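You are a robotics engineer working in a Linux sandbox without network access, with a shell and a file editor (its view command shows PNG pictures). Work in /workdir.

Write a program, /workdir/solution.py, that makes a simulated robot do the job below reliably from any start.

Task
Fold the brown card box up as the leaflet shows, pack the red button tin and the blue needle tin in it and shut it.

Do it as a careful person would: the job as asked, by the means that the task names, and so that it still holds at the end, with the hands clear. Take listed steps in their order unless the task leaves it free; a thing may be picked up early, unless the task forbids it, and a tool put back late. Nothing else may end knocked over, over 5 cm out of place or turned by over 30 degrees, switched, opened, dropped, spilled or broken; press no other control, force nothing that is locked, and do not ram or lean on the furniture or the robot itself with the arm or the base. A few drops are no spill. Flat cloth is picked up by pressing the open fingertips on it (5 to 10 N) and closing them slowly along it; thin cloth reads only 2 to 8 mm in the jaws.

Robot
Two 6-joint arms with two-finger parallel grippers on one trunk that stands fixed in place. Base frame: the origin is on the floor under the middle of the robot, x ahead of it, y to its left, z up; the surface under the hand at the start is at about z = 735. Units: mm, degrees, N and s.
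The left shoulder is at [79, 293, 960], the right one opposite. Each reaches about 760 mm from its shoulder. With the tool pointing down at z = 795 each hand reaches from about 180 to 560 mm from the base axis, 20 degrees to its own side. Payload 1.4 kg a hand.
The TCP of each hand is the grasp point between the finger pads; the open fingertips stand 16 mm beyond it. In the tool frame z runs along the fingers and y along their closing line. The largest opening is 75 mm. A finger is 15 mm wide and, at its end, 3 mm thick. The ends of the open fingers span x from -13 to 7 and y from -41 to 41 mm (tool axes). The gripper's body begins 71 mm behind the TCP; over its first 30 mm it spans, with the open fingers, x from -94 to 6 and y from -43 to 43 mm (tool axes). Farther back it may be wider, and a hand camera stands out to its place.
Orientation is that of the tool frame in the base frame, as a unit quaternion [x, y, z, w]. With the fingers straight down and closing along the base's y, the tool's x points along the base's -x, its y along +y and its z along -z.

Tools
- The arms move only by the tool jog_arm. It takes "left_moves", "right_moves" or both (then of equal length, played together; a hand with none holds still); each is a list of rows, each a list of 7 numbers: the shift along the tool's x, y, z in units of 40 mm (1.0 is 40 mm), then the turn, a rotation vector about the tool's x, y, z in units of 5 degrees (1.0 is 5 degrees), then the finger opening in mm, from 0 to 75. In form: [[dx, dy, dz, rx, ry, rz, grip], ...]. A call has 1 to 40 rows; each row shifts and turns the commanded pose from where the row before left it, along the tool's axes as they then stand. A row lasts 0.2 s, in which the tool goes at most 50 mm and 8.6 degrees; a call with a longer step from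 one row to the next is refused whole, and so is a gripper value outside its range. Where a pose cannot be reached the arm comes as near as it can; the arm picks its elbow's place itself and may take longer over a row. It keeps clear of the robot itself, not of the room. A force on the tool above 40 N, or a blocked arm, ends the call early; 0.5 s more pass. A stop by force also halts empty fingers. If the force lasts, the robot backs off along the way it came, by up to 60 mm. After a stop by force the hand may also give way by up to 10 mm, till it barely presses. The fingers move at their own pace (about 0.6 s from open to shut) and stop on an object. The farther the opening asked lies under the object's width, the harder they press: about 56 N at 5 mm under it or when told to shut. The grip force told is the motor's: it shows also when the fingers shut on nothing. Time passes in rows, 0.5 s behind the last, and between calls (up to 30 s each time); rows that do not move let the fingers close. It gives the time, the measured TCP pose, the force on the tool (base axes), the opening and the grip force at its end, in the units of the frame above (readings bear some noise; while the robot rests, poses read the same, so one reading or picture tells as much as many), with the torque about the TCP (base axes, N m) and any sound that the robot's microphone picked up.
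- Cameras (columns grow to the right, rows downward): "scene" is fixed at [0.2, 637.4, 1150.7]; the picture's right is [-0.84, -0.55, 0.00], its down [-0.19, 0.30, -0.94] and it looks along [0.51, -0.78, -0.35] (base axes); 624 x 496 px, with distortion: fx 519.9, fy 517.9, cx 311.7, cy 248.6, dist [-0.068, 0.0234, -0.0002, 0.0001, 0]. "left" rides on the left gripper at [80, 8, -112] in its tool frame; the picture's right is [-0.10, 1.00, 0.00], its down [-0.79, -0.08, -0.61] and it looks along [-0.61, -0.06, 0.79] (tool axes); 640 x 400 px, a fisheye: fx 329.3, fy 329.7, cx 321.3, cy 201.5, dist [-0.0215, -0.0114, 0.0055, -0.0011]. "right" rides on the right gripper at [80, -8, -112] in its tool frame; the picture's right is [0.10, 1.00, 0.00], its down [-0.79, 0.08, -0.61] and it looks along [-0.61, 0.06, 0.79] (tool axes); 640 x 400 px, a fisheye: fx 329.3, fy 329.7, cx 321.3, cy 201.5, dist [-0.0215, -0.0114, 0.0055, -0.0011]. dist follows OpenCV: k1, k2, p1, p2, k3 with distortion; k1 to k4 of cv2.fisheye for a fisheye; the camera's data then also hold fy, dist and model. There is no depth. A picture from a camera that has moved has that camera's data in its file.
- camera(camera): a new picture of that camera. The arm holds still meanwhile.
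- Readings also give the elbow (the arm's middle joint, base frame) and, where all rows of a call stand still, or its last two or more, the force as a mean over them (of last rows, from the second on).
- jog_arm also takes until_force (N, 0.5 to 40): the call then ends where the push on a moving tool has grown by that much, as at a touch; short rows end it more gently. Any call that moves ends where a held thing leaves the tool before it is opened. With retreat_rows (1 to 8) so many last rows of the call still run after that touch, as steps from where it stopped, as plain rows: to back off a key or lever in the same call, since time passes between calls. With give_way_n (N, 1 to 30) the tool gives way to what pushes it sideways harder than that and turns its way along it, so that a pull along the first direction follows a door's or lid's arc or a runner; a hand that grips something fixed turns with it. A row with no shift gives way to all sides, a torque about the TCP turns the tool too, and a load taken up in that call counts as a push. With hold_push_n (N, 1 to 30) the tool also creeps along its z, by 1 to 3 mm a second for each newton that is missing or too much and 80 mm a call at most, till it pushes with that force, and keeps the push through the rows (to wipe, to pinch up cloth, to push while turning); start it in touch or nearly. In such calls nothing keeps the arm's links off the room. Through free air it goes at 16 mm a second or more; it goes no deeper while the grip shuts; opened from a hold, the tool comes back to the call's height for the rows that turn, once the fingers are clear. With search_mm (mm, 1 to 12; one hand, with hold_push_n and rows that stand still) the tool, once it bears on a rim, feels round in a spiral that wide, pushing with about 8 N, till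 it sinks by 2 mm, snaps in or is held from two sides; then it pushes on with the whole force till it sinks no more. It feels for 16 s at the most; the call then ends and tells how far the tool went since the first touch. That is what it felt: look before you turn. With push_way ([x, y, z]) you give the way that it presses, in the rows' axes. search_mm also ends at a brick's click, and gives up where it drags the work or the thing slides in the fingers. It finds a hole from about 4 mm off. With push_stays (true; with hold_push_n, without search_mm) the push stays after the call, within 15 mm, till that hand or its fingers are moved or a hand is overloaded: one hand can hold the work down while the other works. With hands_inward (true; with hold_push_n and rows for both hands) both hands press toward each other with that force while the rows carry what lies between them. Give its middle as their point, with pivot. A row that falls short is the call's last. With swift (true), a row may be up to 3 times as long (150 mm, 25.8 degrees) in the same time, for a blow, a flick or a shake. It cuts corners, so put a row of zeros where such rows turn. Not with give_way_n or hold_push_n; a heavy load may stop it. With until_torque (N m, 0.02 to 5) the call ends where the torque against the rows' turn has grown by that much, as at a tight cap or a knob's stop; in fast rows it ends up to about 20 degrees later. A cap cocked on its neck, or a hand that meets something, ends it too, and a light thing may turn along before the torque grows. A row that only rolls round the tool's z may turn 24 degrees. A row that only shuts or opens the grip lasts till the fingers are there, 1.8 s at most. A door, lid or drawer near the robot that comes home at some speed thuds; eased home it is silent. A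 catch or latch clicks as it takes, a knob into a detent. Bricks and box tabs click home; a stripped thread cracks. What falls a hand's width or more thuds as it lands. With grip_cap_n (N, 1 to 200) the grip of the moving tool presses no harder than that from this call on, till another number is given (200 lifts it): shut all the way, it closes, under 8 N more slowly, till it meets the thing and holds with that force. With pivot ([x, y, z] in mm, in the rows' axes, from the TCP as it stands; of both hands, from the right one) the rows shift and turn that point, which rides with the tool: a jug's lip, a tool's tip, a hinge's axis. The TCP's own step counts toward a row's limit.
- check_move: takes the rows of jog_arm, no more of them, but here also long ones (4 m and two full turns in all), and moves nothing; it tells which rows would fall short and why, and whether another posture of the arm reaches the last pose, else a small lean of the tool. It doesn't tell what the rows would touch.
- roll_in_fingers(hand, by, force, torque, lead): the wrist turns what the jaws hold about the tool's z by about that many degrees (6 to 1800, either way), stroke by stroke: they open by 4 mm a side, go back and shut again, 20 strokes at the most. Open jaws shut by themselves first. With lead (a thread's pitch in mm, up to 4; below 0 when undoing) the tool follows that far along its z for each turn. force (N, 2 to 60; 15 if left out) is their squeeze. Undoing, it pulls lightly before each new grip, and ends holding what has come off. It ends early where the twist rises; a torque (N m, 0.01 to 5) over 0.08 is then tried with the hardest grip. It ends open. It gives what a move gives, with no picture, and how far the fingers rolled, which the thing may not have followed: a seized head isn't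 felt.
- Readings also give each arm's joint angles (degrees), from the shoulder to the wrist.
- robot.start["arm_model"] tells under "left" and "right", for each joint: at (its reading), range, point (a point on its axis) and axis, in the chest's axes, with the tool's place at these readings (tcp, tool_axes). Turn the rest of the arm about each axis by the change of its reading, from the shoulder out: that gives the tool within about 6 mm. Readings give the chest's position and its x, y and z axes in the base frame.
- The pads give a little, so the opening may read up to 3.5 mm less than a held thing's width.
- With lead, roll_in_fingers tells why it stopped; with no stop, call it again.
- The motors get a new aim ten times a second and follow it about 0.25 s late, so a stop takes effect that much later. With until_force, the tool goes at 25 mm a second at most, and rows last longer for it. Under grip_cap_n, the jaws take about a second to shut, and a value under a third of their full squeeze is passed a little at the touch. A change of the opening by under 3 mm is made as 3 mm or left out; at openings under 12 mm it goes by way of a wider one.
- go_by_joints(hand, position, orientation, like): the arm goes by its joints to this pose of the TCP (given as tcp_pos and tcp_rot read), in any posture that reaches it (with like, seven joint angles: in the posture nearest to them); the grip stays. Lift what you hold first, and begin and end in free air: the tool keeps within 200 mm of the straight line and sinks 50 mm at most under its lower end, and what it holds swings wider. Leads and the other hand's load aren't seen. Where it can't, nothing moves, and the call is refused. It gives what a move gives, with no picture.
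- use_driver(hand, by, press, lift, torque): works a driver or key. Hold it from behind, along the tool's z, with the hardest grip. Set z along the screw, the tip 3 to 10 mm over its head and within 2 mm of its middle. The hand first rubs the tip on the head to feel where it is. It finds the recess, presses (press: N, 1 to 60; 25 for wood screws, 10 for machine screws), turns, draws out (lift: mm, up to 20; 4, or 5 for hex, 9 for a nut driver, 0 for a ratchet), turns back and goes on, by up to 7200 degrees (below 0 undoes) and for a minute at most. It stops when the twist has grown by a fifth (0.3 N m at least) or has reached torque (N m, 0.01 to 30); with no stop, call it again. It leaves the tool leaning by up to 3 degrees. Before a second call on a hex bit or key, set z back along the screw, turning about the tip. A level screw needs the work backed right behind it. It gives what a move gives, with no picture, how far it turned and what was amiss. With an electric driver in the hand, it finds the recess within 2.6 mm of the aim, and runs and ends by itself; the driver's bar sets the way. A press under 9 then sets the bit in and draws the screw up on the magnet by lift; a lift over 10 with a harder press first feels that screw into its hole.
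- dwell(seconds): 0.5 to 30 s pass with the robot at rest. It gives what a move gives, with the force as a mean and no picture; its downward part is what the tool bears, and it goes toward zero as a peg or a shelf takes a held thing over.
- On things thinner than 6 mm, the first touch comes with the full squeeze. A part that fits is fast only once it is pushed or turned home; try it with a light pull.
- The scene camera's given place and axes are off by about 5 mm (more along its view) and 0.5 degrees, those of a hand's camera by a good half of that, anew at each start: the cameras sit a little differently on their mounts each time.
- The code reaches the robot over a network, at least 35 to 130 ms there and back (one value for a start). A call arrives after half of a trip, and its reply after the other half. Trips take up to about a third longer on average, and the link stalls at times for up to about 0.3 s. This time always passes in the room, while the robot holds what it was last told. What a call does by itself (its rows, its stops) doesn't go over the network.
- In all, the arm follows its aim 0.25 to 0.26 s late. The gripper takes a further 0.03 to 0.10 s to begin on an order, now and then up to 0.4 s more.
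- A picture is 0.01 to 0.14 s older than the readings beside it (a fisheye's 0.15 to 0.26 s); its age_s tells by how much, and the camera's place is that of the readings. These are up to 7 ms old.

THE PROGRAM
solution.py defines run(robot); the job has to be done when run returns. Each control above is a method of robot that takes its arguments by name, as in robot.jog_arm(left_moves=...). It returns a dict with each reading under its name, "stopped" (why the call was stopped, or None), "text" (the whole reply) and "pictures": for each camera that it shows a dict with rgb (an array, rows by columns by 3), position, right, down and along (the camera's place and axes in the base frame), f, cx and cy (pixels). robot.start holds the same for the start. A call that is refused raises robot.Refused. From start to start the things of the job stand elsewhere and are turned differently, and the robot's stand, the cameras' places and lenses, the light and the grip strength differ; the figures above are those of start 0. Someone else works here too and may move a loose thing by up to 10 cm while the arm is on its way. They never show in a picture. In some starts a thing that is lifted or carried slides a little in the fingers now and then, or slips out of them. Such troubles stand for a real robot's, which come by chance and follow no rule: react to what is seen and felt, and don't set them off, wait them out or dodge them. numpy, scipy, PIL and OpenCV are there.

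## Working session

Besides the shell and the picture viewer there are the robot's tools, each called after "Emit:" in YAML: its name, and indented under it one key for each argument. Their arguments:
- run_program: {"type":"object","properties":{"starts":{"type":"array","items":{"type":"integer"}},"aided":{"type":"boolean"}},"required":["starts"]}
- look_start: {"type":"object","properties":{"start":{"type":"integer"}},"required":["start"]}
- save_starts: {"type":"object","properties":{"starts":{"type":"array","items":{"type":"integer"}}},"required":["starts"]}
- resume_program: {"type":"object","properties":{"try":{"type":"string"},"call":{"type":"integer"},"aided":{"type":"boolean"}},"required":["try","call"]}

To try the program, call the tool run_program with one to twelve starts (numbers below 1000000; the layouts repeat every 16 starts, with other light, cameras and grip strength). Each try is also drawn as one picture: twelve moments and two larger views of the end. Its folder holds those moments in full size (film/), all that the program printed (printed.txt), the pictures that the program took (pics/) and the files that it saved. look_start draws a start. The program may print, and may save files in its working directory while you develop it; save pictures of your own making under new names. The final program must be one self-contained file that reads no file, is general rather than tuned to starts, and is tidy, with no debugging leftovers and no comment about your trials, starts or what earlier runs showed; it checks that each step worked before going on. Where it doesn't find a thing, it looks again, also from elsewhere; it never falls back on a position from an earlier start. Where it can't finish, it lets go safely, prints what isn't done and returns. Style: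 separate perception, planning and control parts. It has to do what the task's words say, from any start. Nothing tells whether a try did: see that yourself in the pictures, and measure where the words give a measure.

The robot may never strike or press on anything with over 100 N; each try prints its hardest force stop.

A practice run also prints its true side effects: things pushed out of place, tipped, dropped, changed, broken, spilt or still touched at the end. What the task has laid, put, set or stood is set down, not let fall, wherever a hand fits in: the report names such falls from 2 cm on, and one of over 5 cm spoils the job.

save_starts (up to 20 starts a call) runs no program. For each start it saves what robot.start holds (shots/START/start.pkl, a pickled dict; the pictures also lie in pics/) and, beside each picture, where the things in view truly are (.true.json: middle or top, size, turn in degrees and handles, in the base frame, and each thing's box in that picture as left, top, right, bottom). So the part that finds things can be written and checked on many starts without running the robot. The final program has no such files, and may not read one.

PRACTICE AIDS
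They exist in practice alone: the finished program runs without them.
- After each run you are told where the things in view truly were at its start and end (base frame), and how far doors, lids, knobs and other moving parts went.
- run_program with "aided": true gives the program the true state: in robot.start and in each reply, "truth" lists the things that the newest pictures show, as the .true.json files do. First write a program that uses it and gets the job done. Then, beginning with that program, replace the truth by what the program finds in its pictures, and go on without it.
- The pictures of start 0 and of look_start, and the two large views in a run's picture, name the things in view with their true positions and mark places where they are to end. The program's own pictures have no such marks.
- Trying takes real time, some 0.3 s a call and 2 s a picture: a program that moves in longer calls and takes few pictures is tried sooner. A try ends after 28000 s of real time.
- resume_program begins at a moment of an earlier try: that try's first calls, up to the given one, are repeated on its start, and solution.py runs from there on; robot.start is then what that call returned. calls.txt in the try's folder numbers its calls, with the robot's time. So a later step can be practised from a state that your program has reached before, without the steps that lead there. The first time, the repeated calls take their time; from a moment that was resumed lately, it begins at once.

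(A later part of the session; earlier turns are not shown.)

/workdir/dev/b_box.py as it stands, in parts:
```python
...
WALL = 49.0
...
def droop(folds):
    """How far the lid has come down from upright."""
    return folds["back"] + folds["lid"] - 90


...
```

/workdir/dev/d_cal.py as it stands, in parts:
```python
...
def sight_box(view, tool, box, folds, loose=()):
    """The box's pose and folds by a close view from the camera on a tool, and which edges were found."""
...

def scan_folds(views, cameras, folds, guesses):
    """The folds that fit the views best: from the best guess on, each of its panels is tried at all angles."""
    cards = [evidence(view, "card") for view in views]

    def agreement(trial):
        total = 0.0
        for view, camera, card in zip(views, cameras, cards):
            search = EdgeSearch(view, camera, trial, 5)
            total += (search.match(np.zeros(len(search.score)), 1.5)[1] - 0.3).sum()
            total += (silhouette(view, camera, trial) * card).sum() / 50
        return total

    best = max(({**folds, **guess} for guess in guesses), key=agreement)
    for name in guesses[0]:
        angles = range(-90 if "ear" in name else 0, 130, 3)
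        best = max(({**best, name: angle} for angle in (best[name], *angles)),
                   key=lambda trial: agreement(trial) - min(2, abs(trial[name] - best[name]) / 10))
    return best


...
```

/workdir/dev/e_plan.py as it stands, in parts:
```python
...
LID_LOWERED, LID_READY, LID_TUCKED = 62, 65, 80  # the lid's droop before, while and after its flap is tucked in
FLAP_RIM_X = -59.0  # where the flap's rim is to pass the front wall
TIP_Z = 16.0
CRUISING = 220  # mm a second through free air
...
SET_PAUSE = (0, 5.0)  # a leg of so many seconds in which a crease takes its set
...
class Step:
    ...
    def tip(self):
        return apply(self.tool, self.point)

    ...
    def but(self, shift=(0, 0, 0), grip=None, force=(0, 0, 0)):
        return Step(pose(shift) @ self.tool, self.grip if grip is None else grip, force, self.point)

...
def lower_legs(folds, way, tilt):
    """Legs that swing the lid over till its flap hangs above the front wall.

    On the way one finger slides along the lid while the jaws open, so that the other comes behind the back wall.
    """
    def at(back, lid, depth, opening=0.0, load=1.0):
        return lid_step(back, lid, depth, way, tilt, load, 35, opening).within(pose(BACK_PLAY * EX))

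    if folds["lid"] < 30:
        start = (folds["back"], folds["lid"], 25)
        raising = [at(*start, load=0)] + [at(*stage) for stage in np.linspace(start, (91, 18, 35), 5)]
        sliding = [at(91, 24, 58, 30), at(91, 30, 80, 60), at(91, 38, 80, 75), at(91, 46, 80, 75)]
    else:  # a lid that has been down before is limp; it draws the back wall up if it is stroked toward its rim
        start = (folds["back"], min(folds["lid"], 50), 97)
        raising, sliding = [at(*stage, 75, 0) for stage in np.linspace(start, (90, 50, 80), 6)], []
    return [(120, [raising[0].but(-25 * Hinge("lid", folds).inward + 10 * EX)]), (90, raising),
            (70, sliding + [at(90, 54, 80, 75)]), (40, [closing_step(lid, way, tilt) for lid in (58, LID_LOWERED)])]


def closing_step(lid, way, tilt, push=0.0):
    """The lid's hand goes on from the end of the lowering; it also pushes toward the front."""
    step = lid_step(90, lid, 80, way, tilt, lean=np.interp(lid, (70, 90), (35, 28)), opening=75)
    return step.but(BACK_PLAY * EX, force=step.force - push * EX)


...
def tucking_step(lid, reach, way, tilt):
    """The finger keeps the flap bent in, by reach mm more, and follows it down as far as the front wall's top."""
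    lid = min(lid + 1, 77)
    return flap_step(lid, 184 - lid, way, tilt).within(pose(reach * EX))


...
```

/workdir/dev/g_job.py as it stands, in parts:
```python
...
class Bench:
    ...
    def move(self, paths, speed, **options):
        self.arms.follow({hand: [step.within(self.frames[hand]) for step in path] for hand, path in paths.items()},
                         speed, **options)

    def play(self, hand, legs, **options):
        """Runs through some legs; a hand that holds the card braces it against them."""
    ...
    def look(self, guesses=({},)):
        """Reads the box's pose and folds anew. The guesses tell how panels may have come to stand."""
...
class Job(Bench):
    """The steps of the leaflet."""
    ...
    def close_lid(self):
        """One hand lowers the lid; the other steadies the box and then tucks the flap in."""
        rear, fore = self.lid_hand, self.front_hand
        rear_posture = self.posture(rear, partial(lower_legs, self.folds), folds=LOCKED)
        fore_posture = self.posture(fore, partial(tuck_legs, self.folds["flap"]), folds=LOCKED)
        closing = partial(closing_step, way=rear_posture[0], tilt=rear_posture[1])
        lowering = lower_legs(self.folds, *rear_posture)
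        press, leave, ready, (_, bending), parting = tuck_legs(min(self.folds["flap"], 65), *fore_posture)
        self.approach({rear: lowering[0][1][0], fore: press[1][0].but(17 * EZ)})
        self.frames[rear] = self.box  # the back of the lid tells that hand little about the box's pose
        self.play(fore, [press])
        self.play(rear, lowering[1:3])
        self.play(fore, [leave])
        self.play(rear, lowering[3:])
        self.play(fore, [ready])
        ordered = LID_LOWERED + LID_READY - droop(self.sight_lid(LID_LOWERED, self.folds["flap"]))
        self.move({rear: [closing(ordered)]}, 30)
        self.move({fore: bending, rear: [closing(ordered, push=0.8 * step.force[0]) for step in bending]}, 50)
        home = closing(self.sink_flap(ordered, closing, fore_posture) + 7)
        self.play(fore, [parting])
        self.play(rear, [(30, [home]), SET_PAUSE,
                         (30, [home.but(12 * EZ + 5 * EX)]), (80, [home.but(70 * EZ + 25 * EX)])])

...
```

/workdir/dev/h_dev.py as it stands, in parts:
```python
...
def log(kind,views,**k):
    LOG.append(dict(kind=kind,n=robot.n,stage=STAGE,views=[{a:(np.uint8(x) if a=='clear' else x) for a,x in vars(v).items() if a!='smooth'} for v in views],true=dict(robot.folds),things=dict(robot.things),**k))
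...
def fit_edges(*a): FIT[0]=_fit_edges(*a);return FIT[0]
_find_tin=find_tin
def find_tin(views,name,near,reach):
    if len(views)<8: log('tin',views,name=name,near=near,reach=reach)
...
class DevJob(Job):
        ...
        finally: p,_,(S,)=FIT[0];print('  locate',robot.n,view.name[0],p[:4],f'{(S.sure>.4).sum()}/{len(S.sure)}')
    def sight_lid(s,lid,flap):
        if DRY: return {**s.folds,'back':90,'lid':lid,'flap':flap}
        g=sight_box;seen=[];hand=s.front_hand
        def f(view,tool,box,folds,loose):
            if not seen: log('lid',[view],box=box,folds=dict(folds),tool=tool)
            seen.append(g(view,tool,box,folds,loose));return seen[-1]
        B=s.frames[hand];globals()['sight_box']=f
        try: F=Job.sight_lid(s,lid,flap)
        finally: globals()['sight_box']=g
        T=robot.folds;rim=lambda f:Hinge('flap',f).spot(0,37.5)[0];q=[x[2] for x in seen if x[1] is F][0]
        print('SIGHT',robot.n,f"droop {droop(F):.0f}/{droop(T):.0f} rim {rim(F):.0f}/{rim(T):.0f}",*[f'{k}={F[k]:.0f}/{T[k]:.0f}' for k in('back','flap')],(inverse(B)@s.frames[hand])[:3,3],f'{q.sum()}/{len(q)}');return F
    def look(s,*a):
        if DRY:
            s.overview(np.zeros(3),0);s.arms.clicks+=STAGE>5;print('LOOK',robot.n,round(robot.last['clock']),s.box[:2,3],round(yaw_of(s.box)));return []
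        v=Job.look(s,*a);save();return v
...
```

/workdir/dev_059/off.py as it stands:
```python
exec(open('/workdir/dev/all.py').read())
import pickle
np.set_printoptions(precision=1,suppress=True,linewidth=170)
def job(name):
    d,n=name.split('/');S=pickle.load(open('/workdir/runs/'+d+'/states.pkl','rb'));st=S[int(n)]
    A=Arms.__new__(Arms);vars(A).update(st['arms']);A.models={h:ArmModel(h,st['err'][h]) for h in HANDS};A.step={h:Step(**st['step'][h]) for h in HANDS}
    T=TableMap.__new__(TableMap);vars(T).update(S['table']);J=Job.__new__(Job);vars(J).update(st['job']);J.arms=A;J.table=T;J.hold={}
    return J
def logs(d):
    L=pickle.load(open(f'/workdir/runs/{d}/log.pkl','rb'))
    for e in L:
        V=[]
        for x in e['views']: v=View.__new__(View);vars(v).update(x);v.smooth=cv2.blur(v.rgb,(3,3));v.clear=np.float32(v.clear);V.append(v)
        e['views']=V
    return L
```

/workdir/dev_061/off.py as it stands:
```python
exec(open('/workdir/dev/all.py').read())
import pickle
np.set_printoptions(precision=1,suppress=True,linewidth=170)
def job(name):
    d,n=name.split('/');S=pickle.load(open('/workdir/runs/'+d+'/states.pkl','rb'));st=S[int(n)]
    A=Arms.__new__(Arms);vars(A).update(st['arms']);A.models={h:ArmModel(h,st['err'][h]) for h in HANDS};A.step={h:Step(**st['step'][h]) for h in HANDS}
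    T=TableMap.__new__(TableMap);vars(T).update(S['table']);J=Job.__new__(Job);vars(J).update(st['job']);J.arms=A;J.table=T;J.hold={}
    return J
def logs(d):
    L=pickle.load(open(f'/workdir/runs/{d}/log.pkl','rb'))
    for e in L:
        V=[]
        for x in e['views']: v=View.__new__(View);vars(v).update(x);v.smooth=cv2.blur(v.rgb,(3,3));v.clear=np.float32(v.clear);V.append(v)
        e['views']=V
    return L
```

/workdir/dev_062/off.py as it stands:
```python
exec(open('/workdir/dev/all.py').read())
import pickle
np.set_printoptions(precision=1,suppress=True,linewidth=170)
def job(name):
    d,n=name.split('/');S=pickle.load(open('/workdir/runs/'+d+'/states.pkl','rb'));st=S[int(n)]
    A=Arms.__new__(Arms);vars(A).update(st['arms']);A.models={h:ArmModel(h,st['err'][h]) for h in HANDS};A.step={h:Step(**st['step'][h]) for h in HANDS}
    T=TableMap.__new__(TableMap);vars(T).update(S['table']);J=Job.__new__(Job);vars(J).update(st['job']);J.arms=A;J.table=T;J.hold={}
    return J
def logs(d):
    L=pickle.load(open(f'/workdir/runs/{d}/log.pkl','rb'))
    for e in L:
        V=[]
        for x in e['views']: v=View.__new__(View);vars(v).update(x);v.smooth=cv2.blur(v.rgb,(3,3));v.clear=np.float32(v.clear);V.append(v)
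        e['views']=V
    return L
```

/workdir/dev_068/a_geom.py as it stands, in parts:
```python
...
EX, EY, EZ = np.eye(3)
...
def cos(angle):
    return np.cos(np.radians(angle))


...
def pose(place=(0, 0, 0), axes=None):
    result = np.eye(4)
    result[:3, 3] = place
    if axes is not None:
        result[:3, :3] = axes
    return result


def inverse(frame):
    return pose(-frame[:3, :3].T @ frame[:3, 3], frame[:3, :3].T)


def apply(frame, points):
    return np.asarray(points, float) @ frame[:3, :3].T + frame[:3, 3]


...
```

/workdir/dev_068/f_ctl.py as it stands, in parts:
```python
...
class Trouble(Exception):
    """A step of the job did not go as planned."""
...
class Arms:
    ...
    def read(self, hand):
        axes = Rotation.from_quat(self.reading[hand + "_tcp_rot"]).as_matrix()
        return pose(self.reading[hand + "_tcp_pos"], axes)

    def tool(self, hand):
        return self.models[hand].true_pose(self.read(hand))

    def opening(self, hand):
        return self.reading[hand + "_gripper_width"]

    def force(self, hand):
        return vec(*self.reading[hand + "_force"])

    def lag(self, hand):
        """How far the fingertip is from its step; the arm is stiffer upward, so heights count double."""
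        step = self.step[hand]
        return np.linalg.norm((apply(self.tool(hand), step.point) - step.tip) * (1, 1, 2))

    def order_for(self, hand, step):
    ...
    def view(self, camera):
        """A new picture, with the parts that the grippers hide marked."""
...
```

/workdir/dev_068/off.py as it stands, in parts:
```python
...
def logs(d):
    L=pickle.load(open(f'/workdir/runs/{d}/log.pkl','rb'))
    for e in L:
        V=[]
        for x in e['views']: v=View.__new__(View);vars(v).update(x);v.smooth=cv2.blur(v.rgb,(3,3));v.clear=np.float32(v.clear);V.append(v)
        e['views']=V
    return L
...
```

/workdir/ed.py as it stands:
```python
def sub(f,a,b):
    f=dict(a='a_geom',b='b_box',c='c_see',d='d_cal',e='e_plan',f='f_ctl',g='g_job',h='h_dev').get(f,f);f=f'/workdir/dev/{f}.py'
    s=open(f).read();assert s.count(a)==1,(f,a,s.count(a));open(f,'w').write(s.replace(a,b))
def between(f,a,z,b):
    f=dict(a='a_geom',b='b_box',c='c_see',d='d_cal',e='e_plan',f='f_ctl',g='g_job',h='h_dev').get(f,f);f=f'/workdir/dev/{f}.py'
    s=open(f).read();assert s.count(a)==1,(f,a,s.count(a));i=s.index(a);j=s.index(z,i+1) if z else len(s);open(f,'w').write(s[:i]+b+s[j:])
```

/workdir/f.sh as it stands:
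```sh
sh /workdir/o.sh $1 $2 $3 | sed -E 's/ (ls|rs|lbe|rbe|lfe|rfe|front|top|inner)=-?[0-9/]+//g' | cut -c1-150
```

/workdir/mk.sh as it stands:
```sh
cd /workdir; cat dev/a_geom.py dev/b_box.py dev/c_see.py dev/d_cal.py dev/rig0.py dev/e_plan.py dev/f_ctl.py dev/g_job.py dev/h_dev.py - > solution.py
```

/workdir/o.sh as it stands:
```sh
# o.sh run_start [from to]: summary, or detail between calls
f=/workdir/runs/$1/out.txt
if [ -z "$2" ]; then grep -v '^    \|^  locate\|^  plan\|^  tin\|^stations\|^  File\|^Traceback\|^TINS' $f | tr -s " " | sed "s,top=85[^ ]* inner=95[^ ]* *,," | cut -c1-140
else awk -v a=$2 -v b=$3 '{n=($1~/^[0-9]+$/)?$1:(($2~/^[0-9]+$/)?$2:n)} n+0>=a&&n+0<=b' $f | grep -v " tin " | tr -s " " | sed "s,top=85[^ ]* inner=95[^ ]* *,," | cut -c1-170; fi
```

```bash
cd /workdir; grep "SIGHT\|shutting" runs/071_start47/out.txt | tail -n +9 | cut -c1-110; cat > /tmp/v.py <<'E'
exec(open('/workdir/dev/off.py').read())
L={e['n']:e for e in logs('071_start47') if e['kind']=='lid'}
im=[L[n]['views'][0].rgb for n in (625,628,634,664)]
cv2.imwrite('/tmp/lid.png',np.vstack([np.hstack(im[:2]),np.hstack(im[2:])])[...,::-1])
E
python3 /tmp/v.py
```

```text
shutting the box: the box is not where it was
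SIGHT 709 droop 60/60 rim -80/-73 back=94/84 flap=68/66 [ 1.1 -4.7  2.2] 98/144
SIGHT 712 droop 69/68 rim -65/-64 back=88/85 flap=96/93 [ 5.3  5.6 -3.3] 89/133
SIGHT 714 droop 67/68 rim -60/-54 back=92/85 flap=108/109 [ 1.3 -0.2  1.6] 92/128
SIGHT 716 droop 71/72 rim -59/-54 back=88/86 flap=107/112 [-0.5  1.7 -1.3] 98/127
SIGHT 718 droop 75/76 rim -60/-56 back=88/87 flap=105/110 [ 0.5  2.8 -1.8] 99/127
SIGHT 720 droop 88/81 rim -84/-54 back=96/88 flap=71/113 [-1.7 -3.4  5.6] 86/117
shutting the box: the flap has not gone in
SIGHT 762 droop 61/59 rim -77/-71 back=84/84 flap=57/66 [ 4.3  2.4 -3.3] 106/151
SIGHT 765 droop 64/65 rim -63/-56 back=88/84 flap=96/104 [1.7 0.4 2.5] 90/128
SIGHT 767 droop 69/69 rim -59/-54 back=88/85 flap=106/110 [-0.  -0.7  1.9] 86/128
SIGHT 769 droop 74/74 rim -63/-58 back=90/86 flap=104/106 [-1.  -0.2  1.6] 86/121
SIGHT 771 droop 79/79 rim -59/-59 back=87/87 flap=105/106 [ 1.6  1.4 -2.4] 94/132
```

View /tmp/lid.png

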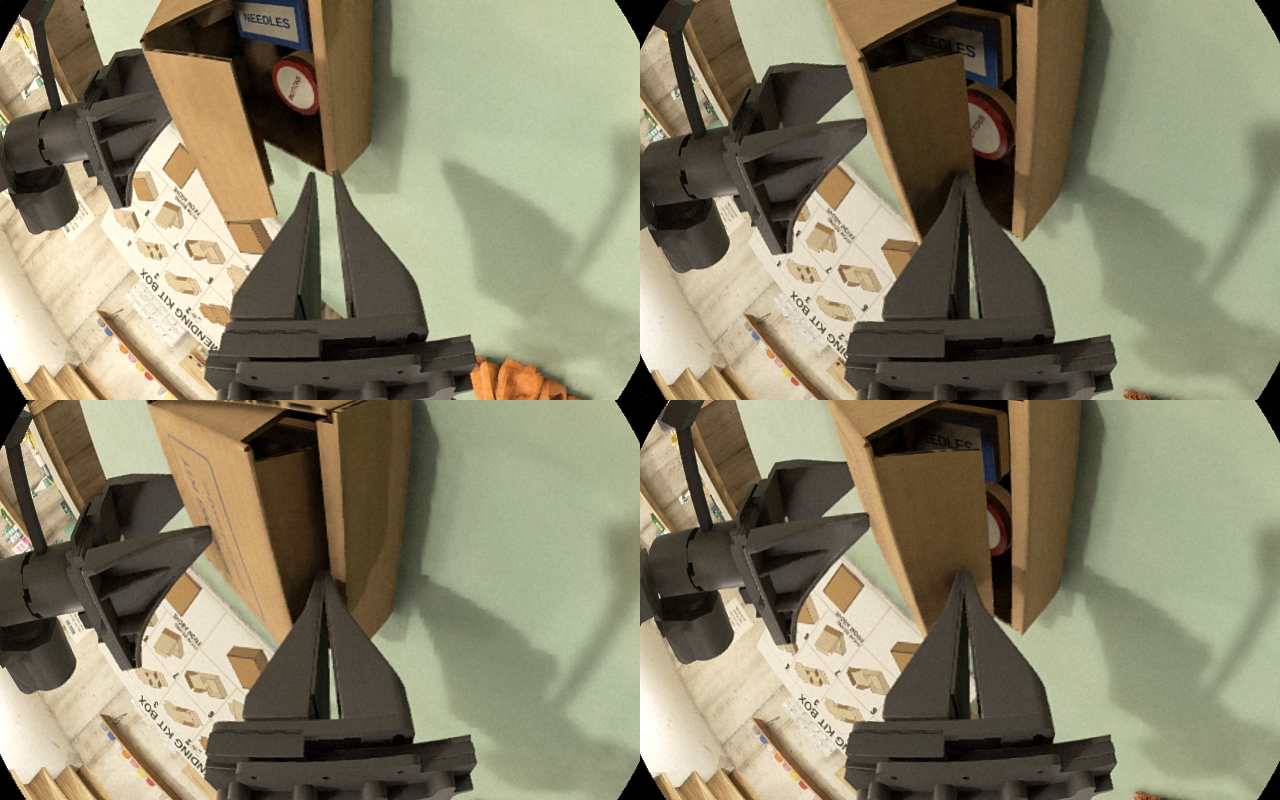

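```bash
cd /workdir && cat > /tmp/e.py <<'E'
exec(open('/workdir/ed.py').read())
sub('f','''        step = self.step[hand]
        return np.linalg.norm((apply(self.tool(hand), step.point) - step.tip) * (1, 1, 2))
''','''        return np.linalg.norm((self.tip(hand) - self.step[hand].tip) * (1, 1, 2))
''')
sub('f','''    def opening(self, hand):''','''    def tip(self, hand):
        return apply(self.tool(hand), self.step[hand].point)

    def opening(self, hand):''')
sub('e','''FLAP_RIM_X = -59.0  # where the flap's rim is to pass the front wall
''','''DROOP_RATE = 0.95  # degrees for each mm that the finger on the lid sinks
''')
sub('d','''def scan_folds(''','''def sight_lid(view, tool, box, folds, likely):
    """The box's pose and folds by a close view of its lid, which is held at about the likely droop."""
    def merit(sighting):
        _, angles, found = sighting
        return (found - 0.3).sum() - 0.7 * abs(droop(angles) - likely) - 3 * max(0, angles["back"] - 91)

    guesses = ({**folds, "back": back, "lid": likely + more + 90 - back}
               for back, more in product((90, 84), range(-10, 16, 5)))
    return max((sight_box(view, tool, box, guess, ("back", "lid", "flap")) for guess in guesses), key=merit)[:2]


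def scan_folds(''')
between('g','''        ordered = LID_LOWERED + LID_READY''',None,'''        seen = self.locate_lid(fore)
        level = droop(seen) + DROOP_RATE * self.arms.tip(rear)[2]
        ordered = LID_LOWERED + LID_READY - droop(seen)
        self.move({rear: [closing(ordered)]}, 30)
        self.move({fore: bending, rear: [closing(ordered, push=0.8 * step.force[0]) for step in bending]}, 50)
        home = closing(self.sink_flap(level, ordered, closing, fore_posture) + 7)
        self.play(fore, [parting])
        self.play(rear, [(30, [home]), SET_PAUSE,
                         (30, [home.but(12 * EZ + 5 * EX)]), (80, [home.but(70 * EZ + 25 * EX)])])

    def locate_lid(self, hand):
        """Gives a hand its bearings at the lowered lid, which a leaning back wall shifts. Returns the folds seen."""
        frame, folds = sight_lid(self.arms.view(hand), self.arms.tool(hand), self.frames[hand], self.folds,
                                 LID_LOWERED - 3)
        self.frames[hand] = frame @ pose(max(0, WALL * cos(folds["back"])) * EX)
        return folds

    def sink_flap(self, level, ordered, closing, posture):
        """Lowers the lid till its flap is behind the front wall; where it sticks, the flap is bent in farther.

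        The lid's droop is reckoned from the height of the finger on it: at height zero it would be the given level.
        Returns the droop that was last ordered.
        """
        reach, last = 0.0, 0.0
        for _ in range(8):
            lid = level - DROOP_RATE * self.arms.tip(self.lid_hand)[2]
            if lid > LID_TUCKED - 1:
                return ordered
            stuck, last = lid - last < 2, lid
            drop = 2 if stuck else min(7, LID_TUCKED + 3 - lid)
            ordered, reach = ordered + drop, min(reach + 4 * stuck, 12)
            self.move({self.front_hand: [tucking_step(lid + drop, reach, *posture)],
                       self.lid_hand: [closing(ordered, push=3 + reach / 4)]}, 20)
        raise Trouble("the flap has not gone in")


''')
between('h','''    def sight_lid(s,lid,flap):''','''    def look(s,*a):''','''    def locate_lid(s,hand):
        return {**s.folds,'back':90,'lid':60} if DRY else Job.locate_lid(s,hand)
''')
sub('h','''_find_tin=find_tin
''','''_sight_lid=sight_lid
def sight_lid(view,tool,box,folds,likely):
    log('lid',[view],box=box,folds=dict(folds),tool=tool);B,F=_sight_lid(view,tool,box,folds,likely);T=robot.folds
    print('SIGHT',robot.n,f"droop {droop(F):.0f}/{droop(T):.0f}",*[f'{k}={F[k]:.0f}/{T[k]:.0f}' for k in('back','flap')],(inverse(box)@B)[:3,3]);return B,F
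_find_tin=find_tin
''')
E
python3 /tmp/e.py
cat > /tmp/v.py <<'E'
exec(open('/workdir/dev/off.py').read())
import time
for r,ns in (('070_start47',None),('071_start47',(625,661,709,762))):
  for e in logs(r):
    if e['kind']=='lid' and (not ns or e['n'] in ns):
        t=time.time();B,F=sight_lid(e['views'][0],e['tool'],e['box'],e['folds'],59);T=e['true']
        print(e['n'],f"droop {droop(F):.0f}/{droop(T):.0f}",*[f'{k}={F[k]:.0f}/{T[k]:.0f}' for k in('back','flap')],(inverse(e['box'])@B)[:3,3],round(time.time()-t,1))
E
python3 /tmp/v.py; sh mk.sh </dev/null; python3 dev/dry.py 10 | tail -5 | cut -c1-150; sh mk.sh < dev/multi.txt
```

```text
625 droop 61/59 back=88/91 flap=65/65 [3.  0.9 0.9] 0.8
653 droop 86/85 back=94/90 flap=46/46 [ 5.3  2.7 -0.4] 0.9
700 droop 55/55 back=84/83 flap=49/45 [-2.9  3.5 -1.9] 0.9
728 droop 82/82 back=95/90 flap=29/27 [5.1 0.7 0.3] 0.8
756 droop 76/86 back=85/90 flap=34/33 [0.3 3.5 0.1] 0.9
625 droop 57/56 back=85/91 flap=67/65 [ 4.7  1.6 -1.6] 0.9
661 droop 57/58 back=90/83 flap=73/66 [ 1.9 -0.5 -0.4] 0.9
709 droop 60/60 back=93/84 flap=68/66 [ 1.2 -4.5  2.2] 0.9
762 droop 60/59 back=86/84 flap=59/66 [ 4.7  2.4 -3.5] 0.9
  descent 16 {'left': np.float64(19.0)}
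LOOK 443 702 [400.  60.] -68
DONE
real 34 cpu 35 checks 87
```

```bash
cd /workdir && cat > /tmp/e.py <<'E'
exec(open('/workdir/ed.py').read())
between('g','''    def locate_lid(self, hand):''','''    def sink_flap''','')
sub('g','''        seen = self.locate_lid(fore)
''','''        view = self.arms.view(fore)
        self.frames[fore], seen = sight_lid(view, self.arms.tool(fore), self.frames[fore], self.folds, LID_LOWERED - 3)
''')
between('d','''    def merit(sighting):''','''def scan_folds(''','''    sightings = (sight_box(view, tool, box, {**folds, "back": 88, "lid": likely + more}, ("lid", "flap"))
                 for more in range(-10, 24, 4))
    return max(sightings, key=lambda seen: (seen[2] - 0.3).sum() - 0.7 * abs(droop(seen[1]) - likely))[:2]


''')
between('h','''    def locate_lid(s,hand):''','''    def look(s,*a):''','')
sub('h','''    log('lid',[view]''','''    if DRY: return box,{**folds,'back':90,'lid':60}
    log('lid',[view]''')
E
python3 /tmp/e.py; python3 /tmp/v.py; sh mk.sh </dev/null; python3 dev/dry.py 10 | tail -4 | cut -c1-150; sh mk.sh < dev/multi.txt
```

```text
625 droop 61/59 back=88/91 flap=65/65 [2.8 0.9 0.7] 0.8
653 droop 86/85 back=88/90 flap=45/46 [ 1.2  2.8 -0.6] 0.7
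700 droop 54/55 back=88/83 flap=48/45 [-2.7  2.8 -2. ] 0.7
728 droop 64/82 back=88/90 flap=30/27 [ 6.1 19.4 -0.7] 0.7
756 droop 87/86 back=88/90 flap=34/33 [-0.1 -1.1 -0.1] 0.7
625 droop 56/56 back=88/91 flap=70/65 [ 4.5  1.1 -1.7] 0.7
661 droop 58/58 back=88/83 flap=72/66 [ 1.8 -0.4 -0.2] 0.8
709 droop 61/60 back=88/84 flap=68/66 [ 4.5 -0.7 -0.7] 0.7
762 droop 61/59 back=88/84 flap=52/66 [ 2.   0.9 -1.8] 0.7
LOOK 443 702 [400.  60.] -68
DONE
real 36 cpu 36 checks 87
```

Emit:
resume_program:
  try: "067_start47"
  call: 584
  aided: true

```text
start 47: the program ran to its end; ended at 1047 s after 71 calls; force stops 0; side effects: none; picture: runs/072_start47/film.png
truly, at the start (base frame, mm): brown card box middle [436.0, 18.0, 736.0], turned -71.0 degrees; red button tin middle [403.0, 270.0, 744.0], turned -58.0 degrees; brown card box inside top [437.0, 19.0, 738.0], turned -71.0 degrees; blue needle tin middle [393.0, -268.0, 744.0], turned -95.0 degrees; brown card box inner wall middle [287.0, -32.0, 736.0], turned to 0.0 degrees (shut 90.0, open 0.0); brown card box wall top middle [313.0, -23.0, 736.0], turned to -0.0 degrees (shut 90.0, open 0.0); brown card box left front ear middle [306.0, 81.0, 736.0], turned to -0.0 degrees (shut 90.0, open 0.0); brown card box front wall middle [340.0, -14.0, 736.0], turned to -0.0 degrees (shut 90.0, open 0.0); brown card box right front ear middle [371.0, -110.0, 736.0], turned to -0.0 degrees (shut 90.0, open 0.0); brown card box left side middle [403.0, 114.0, 736.0], turned to -0.0 degrees (shut 90.0, open 0.0); brown card box right side middle [468.0, -78.0, 736.0], turned to -0.0 degrees (shut 90.0, open 0.0); brown card box left back ear middle [499.0, 146.0, 736.0], turned to 0.0 degrees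 (shut 90.0, open 0.0); brown card box back wall middle [532.0, 51.0, 736.0], turned to -0.0 degrees (shut 90.0, open 0.0); brown card box right back ear middle [563.0, -45.0, 736.0], turned to 0.0 degrees (shut 90.0, open 0.0); brown card box left lid wing middle [596.0, 168.0, 736.0], turned to 0.0 degrees (shut 90.0, open 0.0); brown card box lid middle [622.0, 81.0, 736.0], turned to 0.0 degrees (shut 90.0, open 0.0)
truly, at the end (base frame, mm): brown card box middle [408.0, 52.0, 736.0], turned -158.0 degrees; brown card box wall top middle [380.0, 120.0, 786.0], turned to 88.1 degrees (shut 90.0, open 0.0); brown card box lid flap middle [383.0, 112.0, 765.0], turned to 87.0 degrees (shut 90.0, open 0.0); brown card box front wall middle [379.0, 123.0, 761.0], turned to 89.4 degrees (shut 90.0, open 0.0); brown card box inner wall middle [382.0, 116.0, 762.0], turned to 91.1 degrees (shut 90.0, open 0.0); brown card box lid middle [411.0, 45.0, 785.0], turned to 92.7 degrees (shut 90.0, open 0.0); brown card box right back ear middle [391.0, -35.0, 761.0], turned to 89.4 degrees (shut 90.0, open 0.0); brown card box right lid wing middle [343.0, 21.0, 767.0], turned to 88.1 degrees (shut 90.0, open 0.0); brown card box right side middle [337.0, 23.0, 761.0], turned to 89.2 degrees (shut 90.0, open 0.0); brown card box back wall middle [438.0, -20.0, 761.0], turned to 87.4 degrees (shut 90.0, open 0.0); brown card box left side middle [479.0, 81.0, 761.0], turned to 89.8 degrees (shut 90.0, open 0.0)
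truly, parts that move: brown card box inner wall turns from 90 (shut) to 0 (open) degrees: 0 at the start, 0 to 91.1 on the way, 91.1 at the end; brown card box wall top turns from 90 (shut) to 0 (open) degrees: -0 at the start, -0 to 88.3 on the way, 88.1 at the end; brown card box left front ear turns from 90 (shut) to 0 (open) degrees: -0 at the start, -0 to -0 on the way, -0 at the end; brown card box front wall turns from 90 (shut) to 0 (open) degrees: -0 at the start, -0 to 89.4 on the way, 89.4 at the end; brown card box right front ear turns from 90 (shut) to 0 (open) degrees: -0 at the start, -0 to 89.6 on the way, 89.6 at the end; brown card box left side turns from 90 (shut) to 0 (open) degrees: -0 at the start, -0 to 89.8 on the way, 89.8 at the end; brown card box right side turns from 90 (shut) to 0 (open) degrees: -0 at the start, -0 to 89.2 on the way, 89.2 at the end; brown card box left back ear turns from 90 (shut) to 0 (open) degrees: 0 at the start, 0 to 97.7 on the way, 89.4 at the end
```

```bash
cd /workdir && sh f.sh 072_start47 623 680 | head -24;  sh o.sh 072_start47 | tail -3
```

```text
 623 r [27.5 -0.9 86.7] e[-2.4 -0.9 4.3] F[ 1 -2 3] lid=55
 624 l [-111.6 0.4 97.4] e[-0.1 0.4 -1.6] F[ 0 0 -2] 
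SIGHT 625 droop 56/56 back=88/91 flap=71/65 [ 5.2 1.4 -2. ]
 626 r [22. -0.7 73.1] e[-2.4 -0.7 2.2] F[0 0 3] lid=68
 627 l [-57.3 -2.1 76.1] e[-0.4 -2.1 -0.6] F[-3 -1 2] r [21.7 -0.9 71.8] e[-2.7 -0.9 0.9] F[3 2 1] flap=114 lid=71
 628 l [-60.3 -0.3 56.3] e[ 3.8 -0.3 3.3] F[-2 0 3] r [21.5 -0.8 65.3] e[-1.2 -0.8 -1. ] F[ 3 -4 1] <409 49 736 y-67 t0> back=86 flap=107 lid=82
 629 l [-61.7 -0.2 54.9] e[ 2.4 -0.2 1.9] F[-2 0 1] r [19. -1.2 61. ] e[-1.9 -1.2 4.7] F[ 5 -4 7] <410 49 736 y-67 t0> back=88
 630 l [-105. 2.1 76.7] e[-0.9 2.1 -1.3] F[ 2 2 -2] <408 52 736 y-68 t0> flap=92 lid=84
 631 r [18.7 -0.5 53.6] e[-1.6 -0.5 2.2] F[0 0 3] flap=90 lid=89
 633 r [22.9 -0.5 63.8] e[-2.5 -0.5 0.4] F[ 0 6 -1] 
 634 r [ 46. 0.6 120.9] e[ 0.7 0.6 -0.5] F[ 0 0 -2] 
LOOK 640 t1020 [405 52 y-68]<408 52 y-68> q0.78 back=87/87 lid=94/89 flap=61/90
 locate 646 l [ 0.5 2.2 -0.2 0.1] 88/142
 647 l [-61.5 -2.3 49.1] e[-1.5 -2.3 -1.4] F[2 1 9] flap=87 lid=93
 649 l [-60.6 -1.4 55.8] e[-0.6 -1.4 -2.7] F[-1 -1 -2] 
LOOK 655 t1047 [406 50 y-68]<408 52 y-68> q0.87 back=86/87 lid=94/93
DONE
LOOK 655 t1047 [406 50 y-68]<408 52 y-68> q0.87 back=86/87 lid=94/93 rbe=107/89
DONE
real 146 cpu 18 checks 11
```

```bash
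cd /workdir && cat > /tmp/e.py <<'E'
exec(open('/workdir/ed.py').read())
sub('g','ordered = LID_LOWERED + LID_READY - droop(seen)','ordered = LID_LOWERED + 0.8 * (LID_READY - droop(seen))')
E
python3 /tmp/e.py; sh mk.sh < dev/multi.txt
```

```text
(no output)
```

Emit:
resume_program:
  try: "067_start47"
  call: 611
  aided: true

```text
start 47: the program ran to its end; ended at 1057 s after 46 calls; force stops 0; side effects: none; picture: runs/073_start47/film.png
truly, at the start (base frame, mm): brown card box middle [436.0, 18.0, 736.0], turned -71.0 degrees; red button tin middle [403.0, 270.0, 744.0], turned -58.0 degrees; brown card box inside top [437.0, 19.0, 738.0], turned -71.0 degrees; blue needle tin middle [393.0, -268.0, 744.0], turned -95.0 degrees; brown card box inner wall middle [287.0, -32.0, 736.0], turned to 0.0 degrees (shut 90.0, open 0.0); brown card box wall top middle [313.0, -23.0, 736.0], turned to -0.0 degrees (shut 90.0, open 0.0); brown card box left front ear middle [306.0, 81.0, 736.0], turned to -0.0 degrees (shut 90.0, open 0.0); brown card box front wall middle [340.0, -14.0, 736.0], turned to -0.0 degrees (shut 90.0, open 0.0); brown card box right front ear middle [371.0, -110.0, 736.0], turned to -0.0 degrees (shut 90.0, open 0.0); brown card box left side middle [403.0, 114.0, 736.0], turned to -0.0 degrees (shut 90.0, open 0.0); brown card box right side middle [468.0, -78.0, 736.0], turned to -0.0 degrees (shut 90.0, open 0.0); brown card box left back ear middle [499.0, 146.0, 736.0], turned to 0.0 degrees (shut 90.0, open 0.0); brown card box back wall middle [532.0, 51.0, 736.0], turned to -0.0 degrees (shut 90.0, open 0.0); brown card box right back ear middle [563.0, -45.0, 736.0], turned to 0.0 degrees (shut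 90.0, open 0.0); brown card box left lid wing middle [596.0, 168.0, 736.0], turned to 0.0 degrees (shut 90.0, open 0.0); brown card box lid middle [622.0, 81.0, 736.0], turned to 0.0 degrees (shut 90.0, open 0.0)
truly, at the end (base frame, mm): brown card box middle [409.0, 56.0, 736.0], turned -162.0 degrees; brown card box wall top middle [387.0, 126.0, 786.0], turned to 88.1 degrees (shut 90.0, open 0.0); brown card box front wall middle [386.0, 130.0, 761.0], turned to 89.4 degrees (shut 90.0, open 0.0); brown card box lid flap middle [389.0, 118.0, 764.0], turned to 86.6 degrees (shut 90.0, open 0.0); brown card box inner wall middle [388.0, 123.0, 762.0], turned to 91.0 degrees (shut 90.0, open 0.0); brown card box lid middle [411.0, 50.0, 785.0], turned to 93.0 degrees (shut 90.0, open 0.0); brown card box right back ear middle [384.0, -29.0, 761.0], turned to 89.5 degrees (shut 90.0, open 0.0); brown card box right lid wing middle [341.0, 30.0, 766.0], turned to 88.1 degrees (shut 90.0, open 0.0); brown card box right side middle [336.0, 33.0, 761.0], turned to 89.3 degrees (shut 90.0, open 0.0); brown card box back wall middle [432.0, -18.0, 761.0], turned to 87.4 degrees (shut 90.0, open 0.0); brown card box left side middle [482.0, 79.0, 761.0], turned to 90.1 degrees (shut 90.0, open 0.0)
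truly, parts that move: brown card box inner wall turns from 90 (shut) to 0 (open) degrees: 0 at the start, 0 to 91 on the way, 91 at the end; brown card box wall top turns from 90 (shut) to 0 (open) degrees: -0 at the start, -0 to 88.3 on the way, 88.1 at the end; brown card box left front ear turns from 90 (shut) to 0 (open) degrees: -0 at the start, -0 to -0 on the way, -0 at the end; brown card box front wall turns from 90 (shut) to 0 (open) degrees: -0 at the start, -0 to 90.4 on the way, 89.4 at the end; brown card box right front ear turns from 90 (shut) to 0 (open) degrees: -0 at the start, -0 to 90 on the way, 89.6 at the end; brown card box left side turns from 90 (shut) to 0 (open) degrees: -0 at the start, -0 to 90.1 on the way, 90.1 at the end; brown card box right side turns from 90 (shut) to 0 (open) degrees: -0 at the start, -0 to 89.3 on the way, 89.3 at the end; brown card box left back ear turns from 90 (shut) to 0 (open) degrees: 0 at the start, 0 to 97.7 on the way, 89.4 at the end
```

```bash
cd /workdir && sh f.sh 073_start47 611 680 | head -22;  sh o.sh 073_start47 | tail -8
```

```text
 locate 618 r [ 1.3 -0.8 -1. 0.6] 42/57
 locate 619 l [ 2.8 -4.5 -0.5 0. ] 149/265
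 620 l [-72.2 0.1 48.4] e[-0.7 0.1 -0.6] F[-2 0 11] <407 58 736 y-72 t0> back=51 lw=96 lid=49 rw=88
 621 r [37. -1. 93.5] e[-1. -1. 0.7] F[ 1 -4 1] back=80 flap=58 lid=60
 622 r [32.9 -1.5 90.3] e[-2.2 -1.5 0.8] F[ 2 -5 2] 
 623 l [-115.8 2. 61.3] e[-0.3 2. 0.3] F[ 1 2 -2] back=82 lid=61
 624 r [26.9 -0.6 86.8] e[-2.9 -0.6 4.4] F[ 2 -1 6] <407 62 736 y-72 t0>
 625 l [-113.8 0.8 96.7] e[-2.3 0.8 -2.3] F[ 0 1 -4] lid=64
SIGHT 626 droop 56/58 back=88/83 flap=66/58 [ 0.4 4.1 -3.3]
 627 r [25.8 -1.4 76.3] e[-0.4 -1.4 0.5] F[ 1 -1 3] back=84 lid=70
 628 l [-55.2 -0.7 80.9] e[ 1.6 -0.7 4.1] F[-4 -3 2] r [24.4 -1.7 74.6] e[-1.8 -1.7 -1.2] F[1 2 0] <409 56 736 y-72 t0> flap=97 lid=73
 629 l [-58.8 0.5 65.5] e[3.2 0.5 4.5] F[-1 0 3] r [22.8 -2. 69.5] e[-0.6 -2. 0.9] F[ 2 -1 1] lid=77
 630 l [-62.3 0.9 56.6] e[1.8 0.9 3.6] F[-2 -2 3] r [20. -1.7 61.3] e[-1.2 -1.7 3. ] F[2 0 4] back=86 flap=92 lid=83
 631 l [-61.9 0.5 56.1] e[2.2 0.5 3.1] F[-1 0 2] r [18.9 -1.5 56.8] e[-1.7 -1.5 3.6] F[ 3 -5 3] lid=87
 632 l [-105.3 1.8 77.2] e[-1.2 1.8 -0.8] F[ 1 2 -1] 
 633 r [20.4 -0.3 48.5] e[ 0.1 -0.3 0.2] F[ 1 -1 3] flap=87 lid=93
 635 r [25.7 1.4 57.9] e[ 0.4 1.4 -2.4] F[-1 0 -2] 
 636 r [ 45.5 1.5 116.3] e[ 0.2 1.5 -2. ] F[ 0 0 -2] 
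LOOK 642 t1024 [409 57 y-73]<409 56 y-72> q0.92 back=89/88 lid=93/93 flap=65/87
 locate 648 l [-0.1 0.1 -3.1 -0.5] 63/117
 649 l [-62.2 -0.5 51.5] e[-2.2 -0.5 1. ] F[ 0 0 10] 
 651 l [-62.1 -1. 57.7] e[-2.1 -1. -0.8] F[ 0 1 -1] 
SIGHT 626 droop 56/58 back=88/83 flap=66/58 [ 0.4 4.1 -3.3]
LOOK 642 t1024 [409 57 y-73]<409 56 y-72> q0.92 back=89/88 lid=93/93 flap=65/87
LOOK 657 t1057 [408 58 y-73]<409 56 y-72> q0.81 back=85/87 lid=95/93
DONE
real 113 cpu 21 checks 7
```

```bash
cd /workdir && cat > /tmp/e.py <<'E'
exec(open('/workdir/ed.py').read())
sub('g','partial(closing_step, way=rear_posture[0], tilt=rear_posture[1])','partial(closing_step, *rear_posture)')
sub('e','def closing_step(lid, way, tilt, push=0.0):','def closing_step(way, tilt, lid, push=0.0):')
sub('e','closing_step(lid, way, tilt) for','closing_step(way, tilt, lid) for')
E
python3 /tmp/e.py; grep -c closing_step dev/e_plan.py dev/g_job.py; sh mk.sh </dev/null; python3 dev/dry.py 12 | tail -3 | cut -c1-150; sh fin.sh; python3 /tmp/unused.py; awk 'length>120' solution.py; python3 -c "import solution"; rm -rf dev_074; cp -r dev dev_074; wc -l solution.py
```

```text
dev/e_plan.py:2
dev/g_job.py:1
DONE
real 37 cpu 36 checks 87

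unused def run
2206 lines False
2206 solution.py
```

Emit:
run_program:
  starts: [50,51,52,53,54,55,56,57,58,59]

```text
start 50: the program ran to its end; ended at 1041 s after 622 calls; force stops 0; side effects: none; picture: runs/074_start50/film.png
truly, at the start (base frame, mm): brown card box middle [399.0, 91.0, 736.0], turned -87.0 degrees; red button tin middle [358.0, 321.0, 744.0], turned -97.0 degrees; brown card box inside top [400.0, 91.0, 738.0], turned -87.0 degrees; blue needle tin middle [367.0, -118.0, 744.0], turned -61.0 degrees; brown card box right front ear middle [301.0, -15.0, 736.0], turned to -0.0 degrees (shut 90.0, open 0.0); brown card box left front ear middle [292.0, 187.0, 736.0], turned to -0.0 degrees (shut 90.0, open 0.0); brown card box left side middle [394.0, 192.0, 736.0], turned to -0.0 degrees (shut 90.0, open 0.0); brown card box right side middle [403.0, -10.0, 736.0], turned to -0.0 degrees (shut 90.0, open 0.0); brown card box wall top middle [270.0, 85.0, 736.0], turned to -0.0 degrees (shut 90.0, open 0.0); brown card box inner wall middle [242.0, 84.0, 736.0], turned to 0.0 degrees (shut 90.0, open 0.0); brown card box front wall middle [297.0, 86.0, 736.0], turned to -0.0 degrees (shut 90.0, open 0.0); brown card box left back ear middle [495.0, 196.0, 736.0], turned to 0.0 degrees (shut 90.0, open 0.0); brown card box back wall middle [500.0, 95.0, 736.0], turned to -0.0 degrees (shut 90.0, open 0.0); brown card box right back ear middle [504.0, -6.0, 736.0], turned to 0.0 degrees (shut 90.0, open 0.0); brown card box left lid wing middle [595.0, 191.0, 736.0], turned to 0.0 degrees (shut 90.0, open 0.0); brown card box lid middle [596.0, 100.0, 736.0], turned to 0.0 degrees (shut 90.0, open 0.0)
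truly, at the end (base frame, mm): brown card box middle [415.0, 65.0, 736.0], turned -156.0 degrees; brown card box wall top middle [386.0, 133.0, 786.0], turned to 88.6 degrees (shut 90.0, open 0.0); brown card box lid flap middle [389.0, 125.0, 765.0], turned to 87.1 degrees (shut 90.0, open 0.0); brown card box front wall middle [385.0, 136.0, 761.0], turned to 89.4 degrees (shut 90.0, open 0.0); brown card box inner wall middle [388.0, 129.0, 761.0], turned to 90.6 degrees (shut 90.0, open 0.0); brown card box lid middle [418.0, 59.0, 785.0], turned to 92.6 degrees (shut 90.0, open 0.0); brown card box right back ear middle [400.0, -21.0, 761.0], turned to 90.3 degrees (shut 90.0, open 0.0); brown card box right lid wing middle [351.0, 33.0, 767.0], turned to 89.1 degrees (shut 90.0, open 0.0); brown card box back wall middle [446.0, -6.0, 761.0], turned to 87.5 degrees (shut 90.0, open 0.0); brown card box right side middle [345.0, 35.0, 761.0], turned to 90.2 degrees (shut 90.0, open 0.0); brown card box left lid wing middle [481.0, 90.0, 767.0], turned to 96.8 degrees (shut 90.0, open 0.0); brown card box left side middle [485.0, 96.0, 761.0], turned to 90.3 degrees (shut 90.0, open 0.0)
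truly, parts that move: brown card box right front ear turns from 90 (shut) to 0 (open) degrees: -0 at the start, -72.5 to 145.3 on the way, 89.6 at the end; brown card box left front ear turns from 90 (shut) to 0 (open) degrees: -0 at the start, -74.8 to 144.5 on the way, 89.6 at the end; brown card box left side turns from 90 (shut) to 0 (open) degrees: -0 at the start, -0 to 159.7 on the way, 90.3 at the end; brown card box right side turns from 90 (shut) to 0 (open) degrees: -0 at the start, -0 to 159 on the way, 90.2 at the end; brown card box wall top turns from 90 (shut) to 0 (open) degrees: -0 at the start, -1.6 to 97.5 on the way, 88.6 at the end; brown card box inner wall turns from 90 (shut) to 0 (open) degrees: 0 at the start, -1.3 to 110.3 on the way, 90.6 at the end; brown card box front wall turns from 90 (shut) to 0 (open) degrees: -0 at the start, -0 to 90.6 on the way, 89.4 at the end; brown card box left back ear turns from 90 (shut) to 0 (open) degrees: 0 at the start, -74.7 to 164.7 on the way, 90.3 at the end
The box is folded up, packed and shut.

start 51: the program ran to its end; ended at 2142 s after 1814 calls; force stops 0; side effects: none; picture: runs/074_start51/film.png
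truly, at the start (base frame, mm): brown card box middle [453.0, -28.0, 736.0], turned -121.0 degrees; red button tin middle [614.0, 155.0, 744.0], turned -143.0 degrees; brown card box inside top [454.0, -29.0, 738.0], turned -121.0 degrees; blue needle tin middle [301.0, -177.0, 744.0], turned -105.0 degrees; brown card box right front ear middle [313.0, -61.0, 736.0], turned to -0.0 degrees (shut 90.0, open 0.0); brown card box right side middle [401.0, -114.0, 736.0], turned to -0.0 degrees (shut 90.0, open 0.0); brown card box front wall middle [366.0, 25.0, 736.0], turned to -0.0 degrees (shut 90.0, open 0.0); brown card box wall top middle [342.0, 39.0, 736.0], turned to -0.0 degrees (shut 90.0, open 0.0); brown card box inner wall middle [318.0, 53.0, 736.0], turned to 0.0 degrees (shut 90.0, open 0.0); brown card box right back ear middle [487.0, -166.0, 736.0], turned to 0.0 degrees (shut 90.0, open 0.0); brown card box back wall middle [539.0, -80.0, 736.0], turned to -0.0 degrees (shut 90.0, open 0.0); brown card box left front ear middle [417.0, 112.0, 736.0], turned to -0.0 degrees (shut 90.0, open 0.0); brown card box left side middle [505.0, 59.0, 736.0], turned to -0.0 degrees (shut 90.0, open 0.0); brown card box right lid wing middle [578.0, -209.0, 736.0], turned to 0.0 degrees (shut 90.0, open 0.0); brown card box left back ear middle [591.0, 7.0, 736.0], turned to 0.0 degrees (shut 90.0, open 0.0); brown card box lid middle [622.0, -129.0, 736.0], turned to 0.0 degrees (shut 90.0, open 0.0)
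truly, at the end (base frame, mm): brown card box middle [398.0, 43.0, 736.0], turned -159.0 degrees; red button tin middle [550.0, 289.0, 744.0], turned -76.0 degrees; brown card box inside top [398.0, 41.0, 738.0], turned -159.0 degrees; blue needle tin middle [211.0, -166.0, 744.0], turned -99.0 degrees; brown card box wall top middle [371.0, 111.0, 786.0], turned to 78.4 degrees (shut 90.0, open 0.0); brown card box right lid wing middle [397.0, -155.0, 790.0], turned to 89.7 degrees (shut 90.0, open 0.0); brown card box inner wall middle [373.0, 108.0, 763.0], turned to 100.6 degrees (shut 90.0, open 0.0); brown card box front wall middle [370.0, 114.0, 761.0], turned to 89.6 degrees (shut 90.0, open 0.0); brown card box lid flap middle [489.0, -194.0, 824.0], turned to 62.3 degrees (shut 90.0, open 0.0); brown card box lid middle [466.0, -134.0, 772.0], turned to 23.0 degrees (shut 90.0, open 0.0); brown card box right back ear middle [378.0, -43.0, 761.0], turned to 91.3 degrees (shut 90.0, open 0.0); brown card box right side middle [326.0, 15.0, 761.0], turned to 89.5 degrees (shut 90.0, open 0.0); brown card box left side middle [470.0, 71.0, 761.0], turned to 88.5 degrees (shut 90.0, open 0.0); brown card box back wall middle [434.0, -52.0, 738.0], turned to 3.8 degrees (shut 90.0, open 0.0); brown card box left lid wing middle [530.0, -103.0, 790.0], turned to 96.0 degrees (shut 90.0, open 0.0); brown card box left back ear middle [474.0, -14.0, 762.0], turned to 75.5 degrees (shut 90.0, open 0.0)
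truly, parts that move: brown card box right front ear turns from 90 (shut) to 0 (open) degrees: -0 at the start, -74.3 to 147.4 on the way, 89.6 at the end; brown card box right side turns from 90 (shut) to 0 (open) degrees: -0 at the start, -0 to 159.5 on the way, 89.5 at the end; brown card box front wall turns from 90 (shut) to 0 (open) degrees: -0 at the start, -0 to 90.5 on the way, 89.6 at the end; brown card box wall top turns from 90 (shut) to 0 (open) degrees: -0 at the start, -1.6 to 92.5 on the way, 78.4 at the end; brown card box inner wall turns from 90 (shut) to 0 (open) degrees: 0 at the start, -1.3 to 101.3 on the way, 100.6 at the end; brown card box right back ear turns from 90 (shut) to 0 (open) degrees: 0 at the start, -74.3 to 155.1 on the way, 91.3 at the end; brown card box back wall turns from 90 (shut) to 0 (open) degrees: -0 at the start, -1.2 to 24.4 on the way, 3.8 at the end; brown card box left front ear turns from 90 (shut) to 0 (open) degrees: -0 at the start, -66.2 to 146.8 on the way, 89.9 at the end
putting the blue tin aside: the blue tin is not where it was
putting the blue tin aside: a move fell short (out of reach)
putting the blue tin aside: a move fell short (out of reach)
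putting the blue tin aside: a move fell short (out of reach)
putting the blue tin aside: a move fell short (out of reach)
putting the blue tin aside: a move fell short (out of reach)
putting the blue tin aside: a move fell short (out of reach)
putting the blue tin aside: a move fell short (out of reach)
putting the blue tin aside: a move fell short (out of reach)
putting the blue tin aside: a move fell short (out of reach)
putting the blue tin aside: a move fell short (out of reach)
putting the blue tin aside: a move fell short (out of reach)
putting the blue tin aside: a move fell short (out of reach)
putting the blue tin aside: a move fell short (out of reach)
putting the blue tin aside: a move fell short (out of reach)
putting the blue tin aside: a move fell short (out of reach)
putting the blue tin aside: a move fell short (out of reach)
putting the blue tin aside: a move fell short (out of reach)
putting the blue tin aside: a move fell short (out of reach)
putting the blue tin aside: a move fell short (out of reach)
putting the blue tin aside: a move fell short (out of reach)
putting the blue tin aside: a move fell short (out of reach)
putting the blue tin aside: a move fell short (out of reach)
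putting the blue tin aside: a move fell short (out of reach)
putting the blue tin aside: a move fell short (out of reach)
putting the blue tin aside: a move fell short (out of reach)
putting the blue tin aside: a move fell short (out of reach)
putting the blue tin aside: a move fell short (out of reach)
putting the blue tin aside: a move fell short (out of reach)
putting the blue tin aside: a move fell short (out of reach)
The box is not packed and shut. Not done: folding up the back wall, and all that comes after it.

start 52: the program ran to its end; ended at 1114 s after 671 calls; force stops 0; side effects: none; picture: runs/074_start52/film.png
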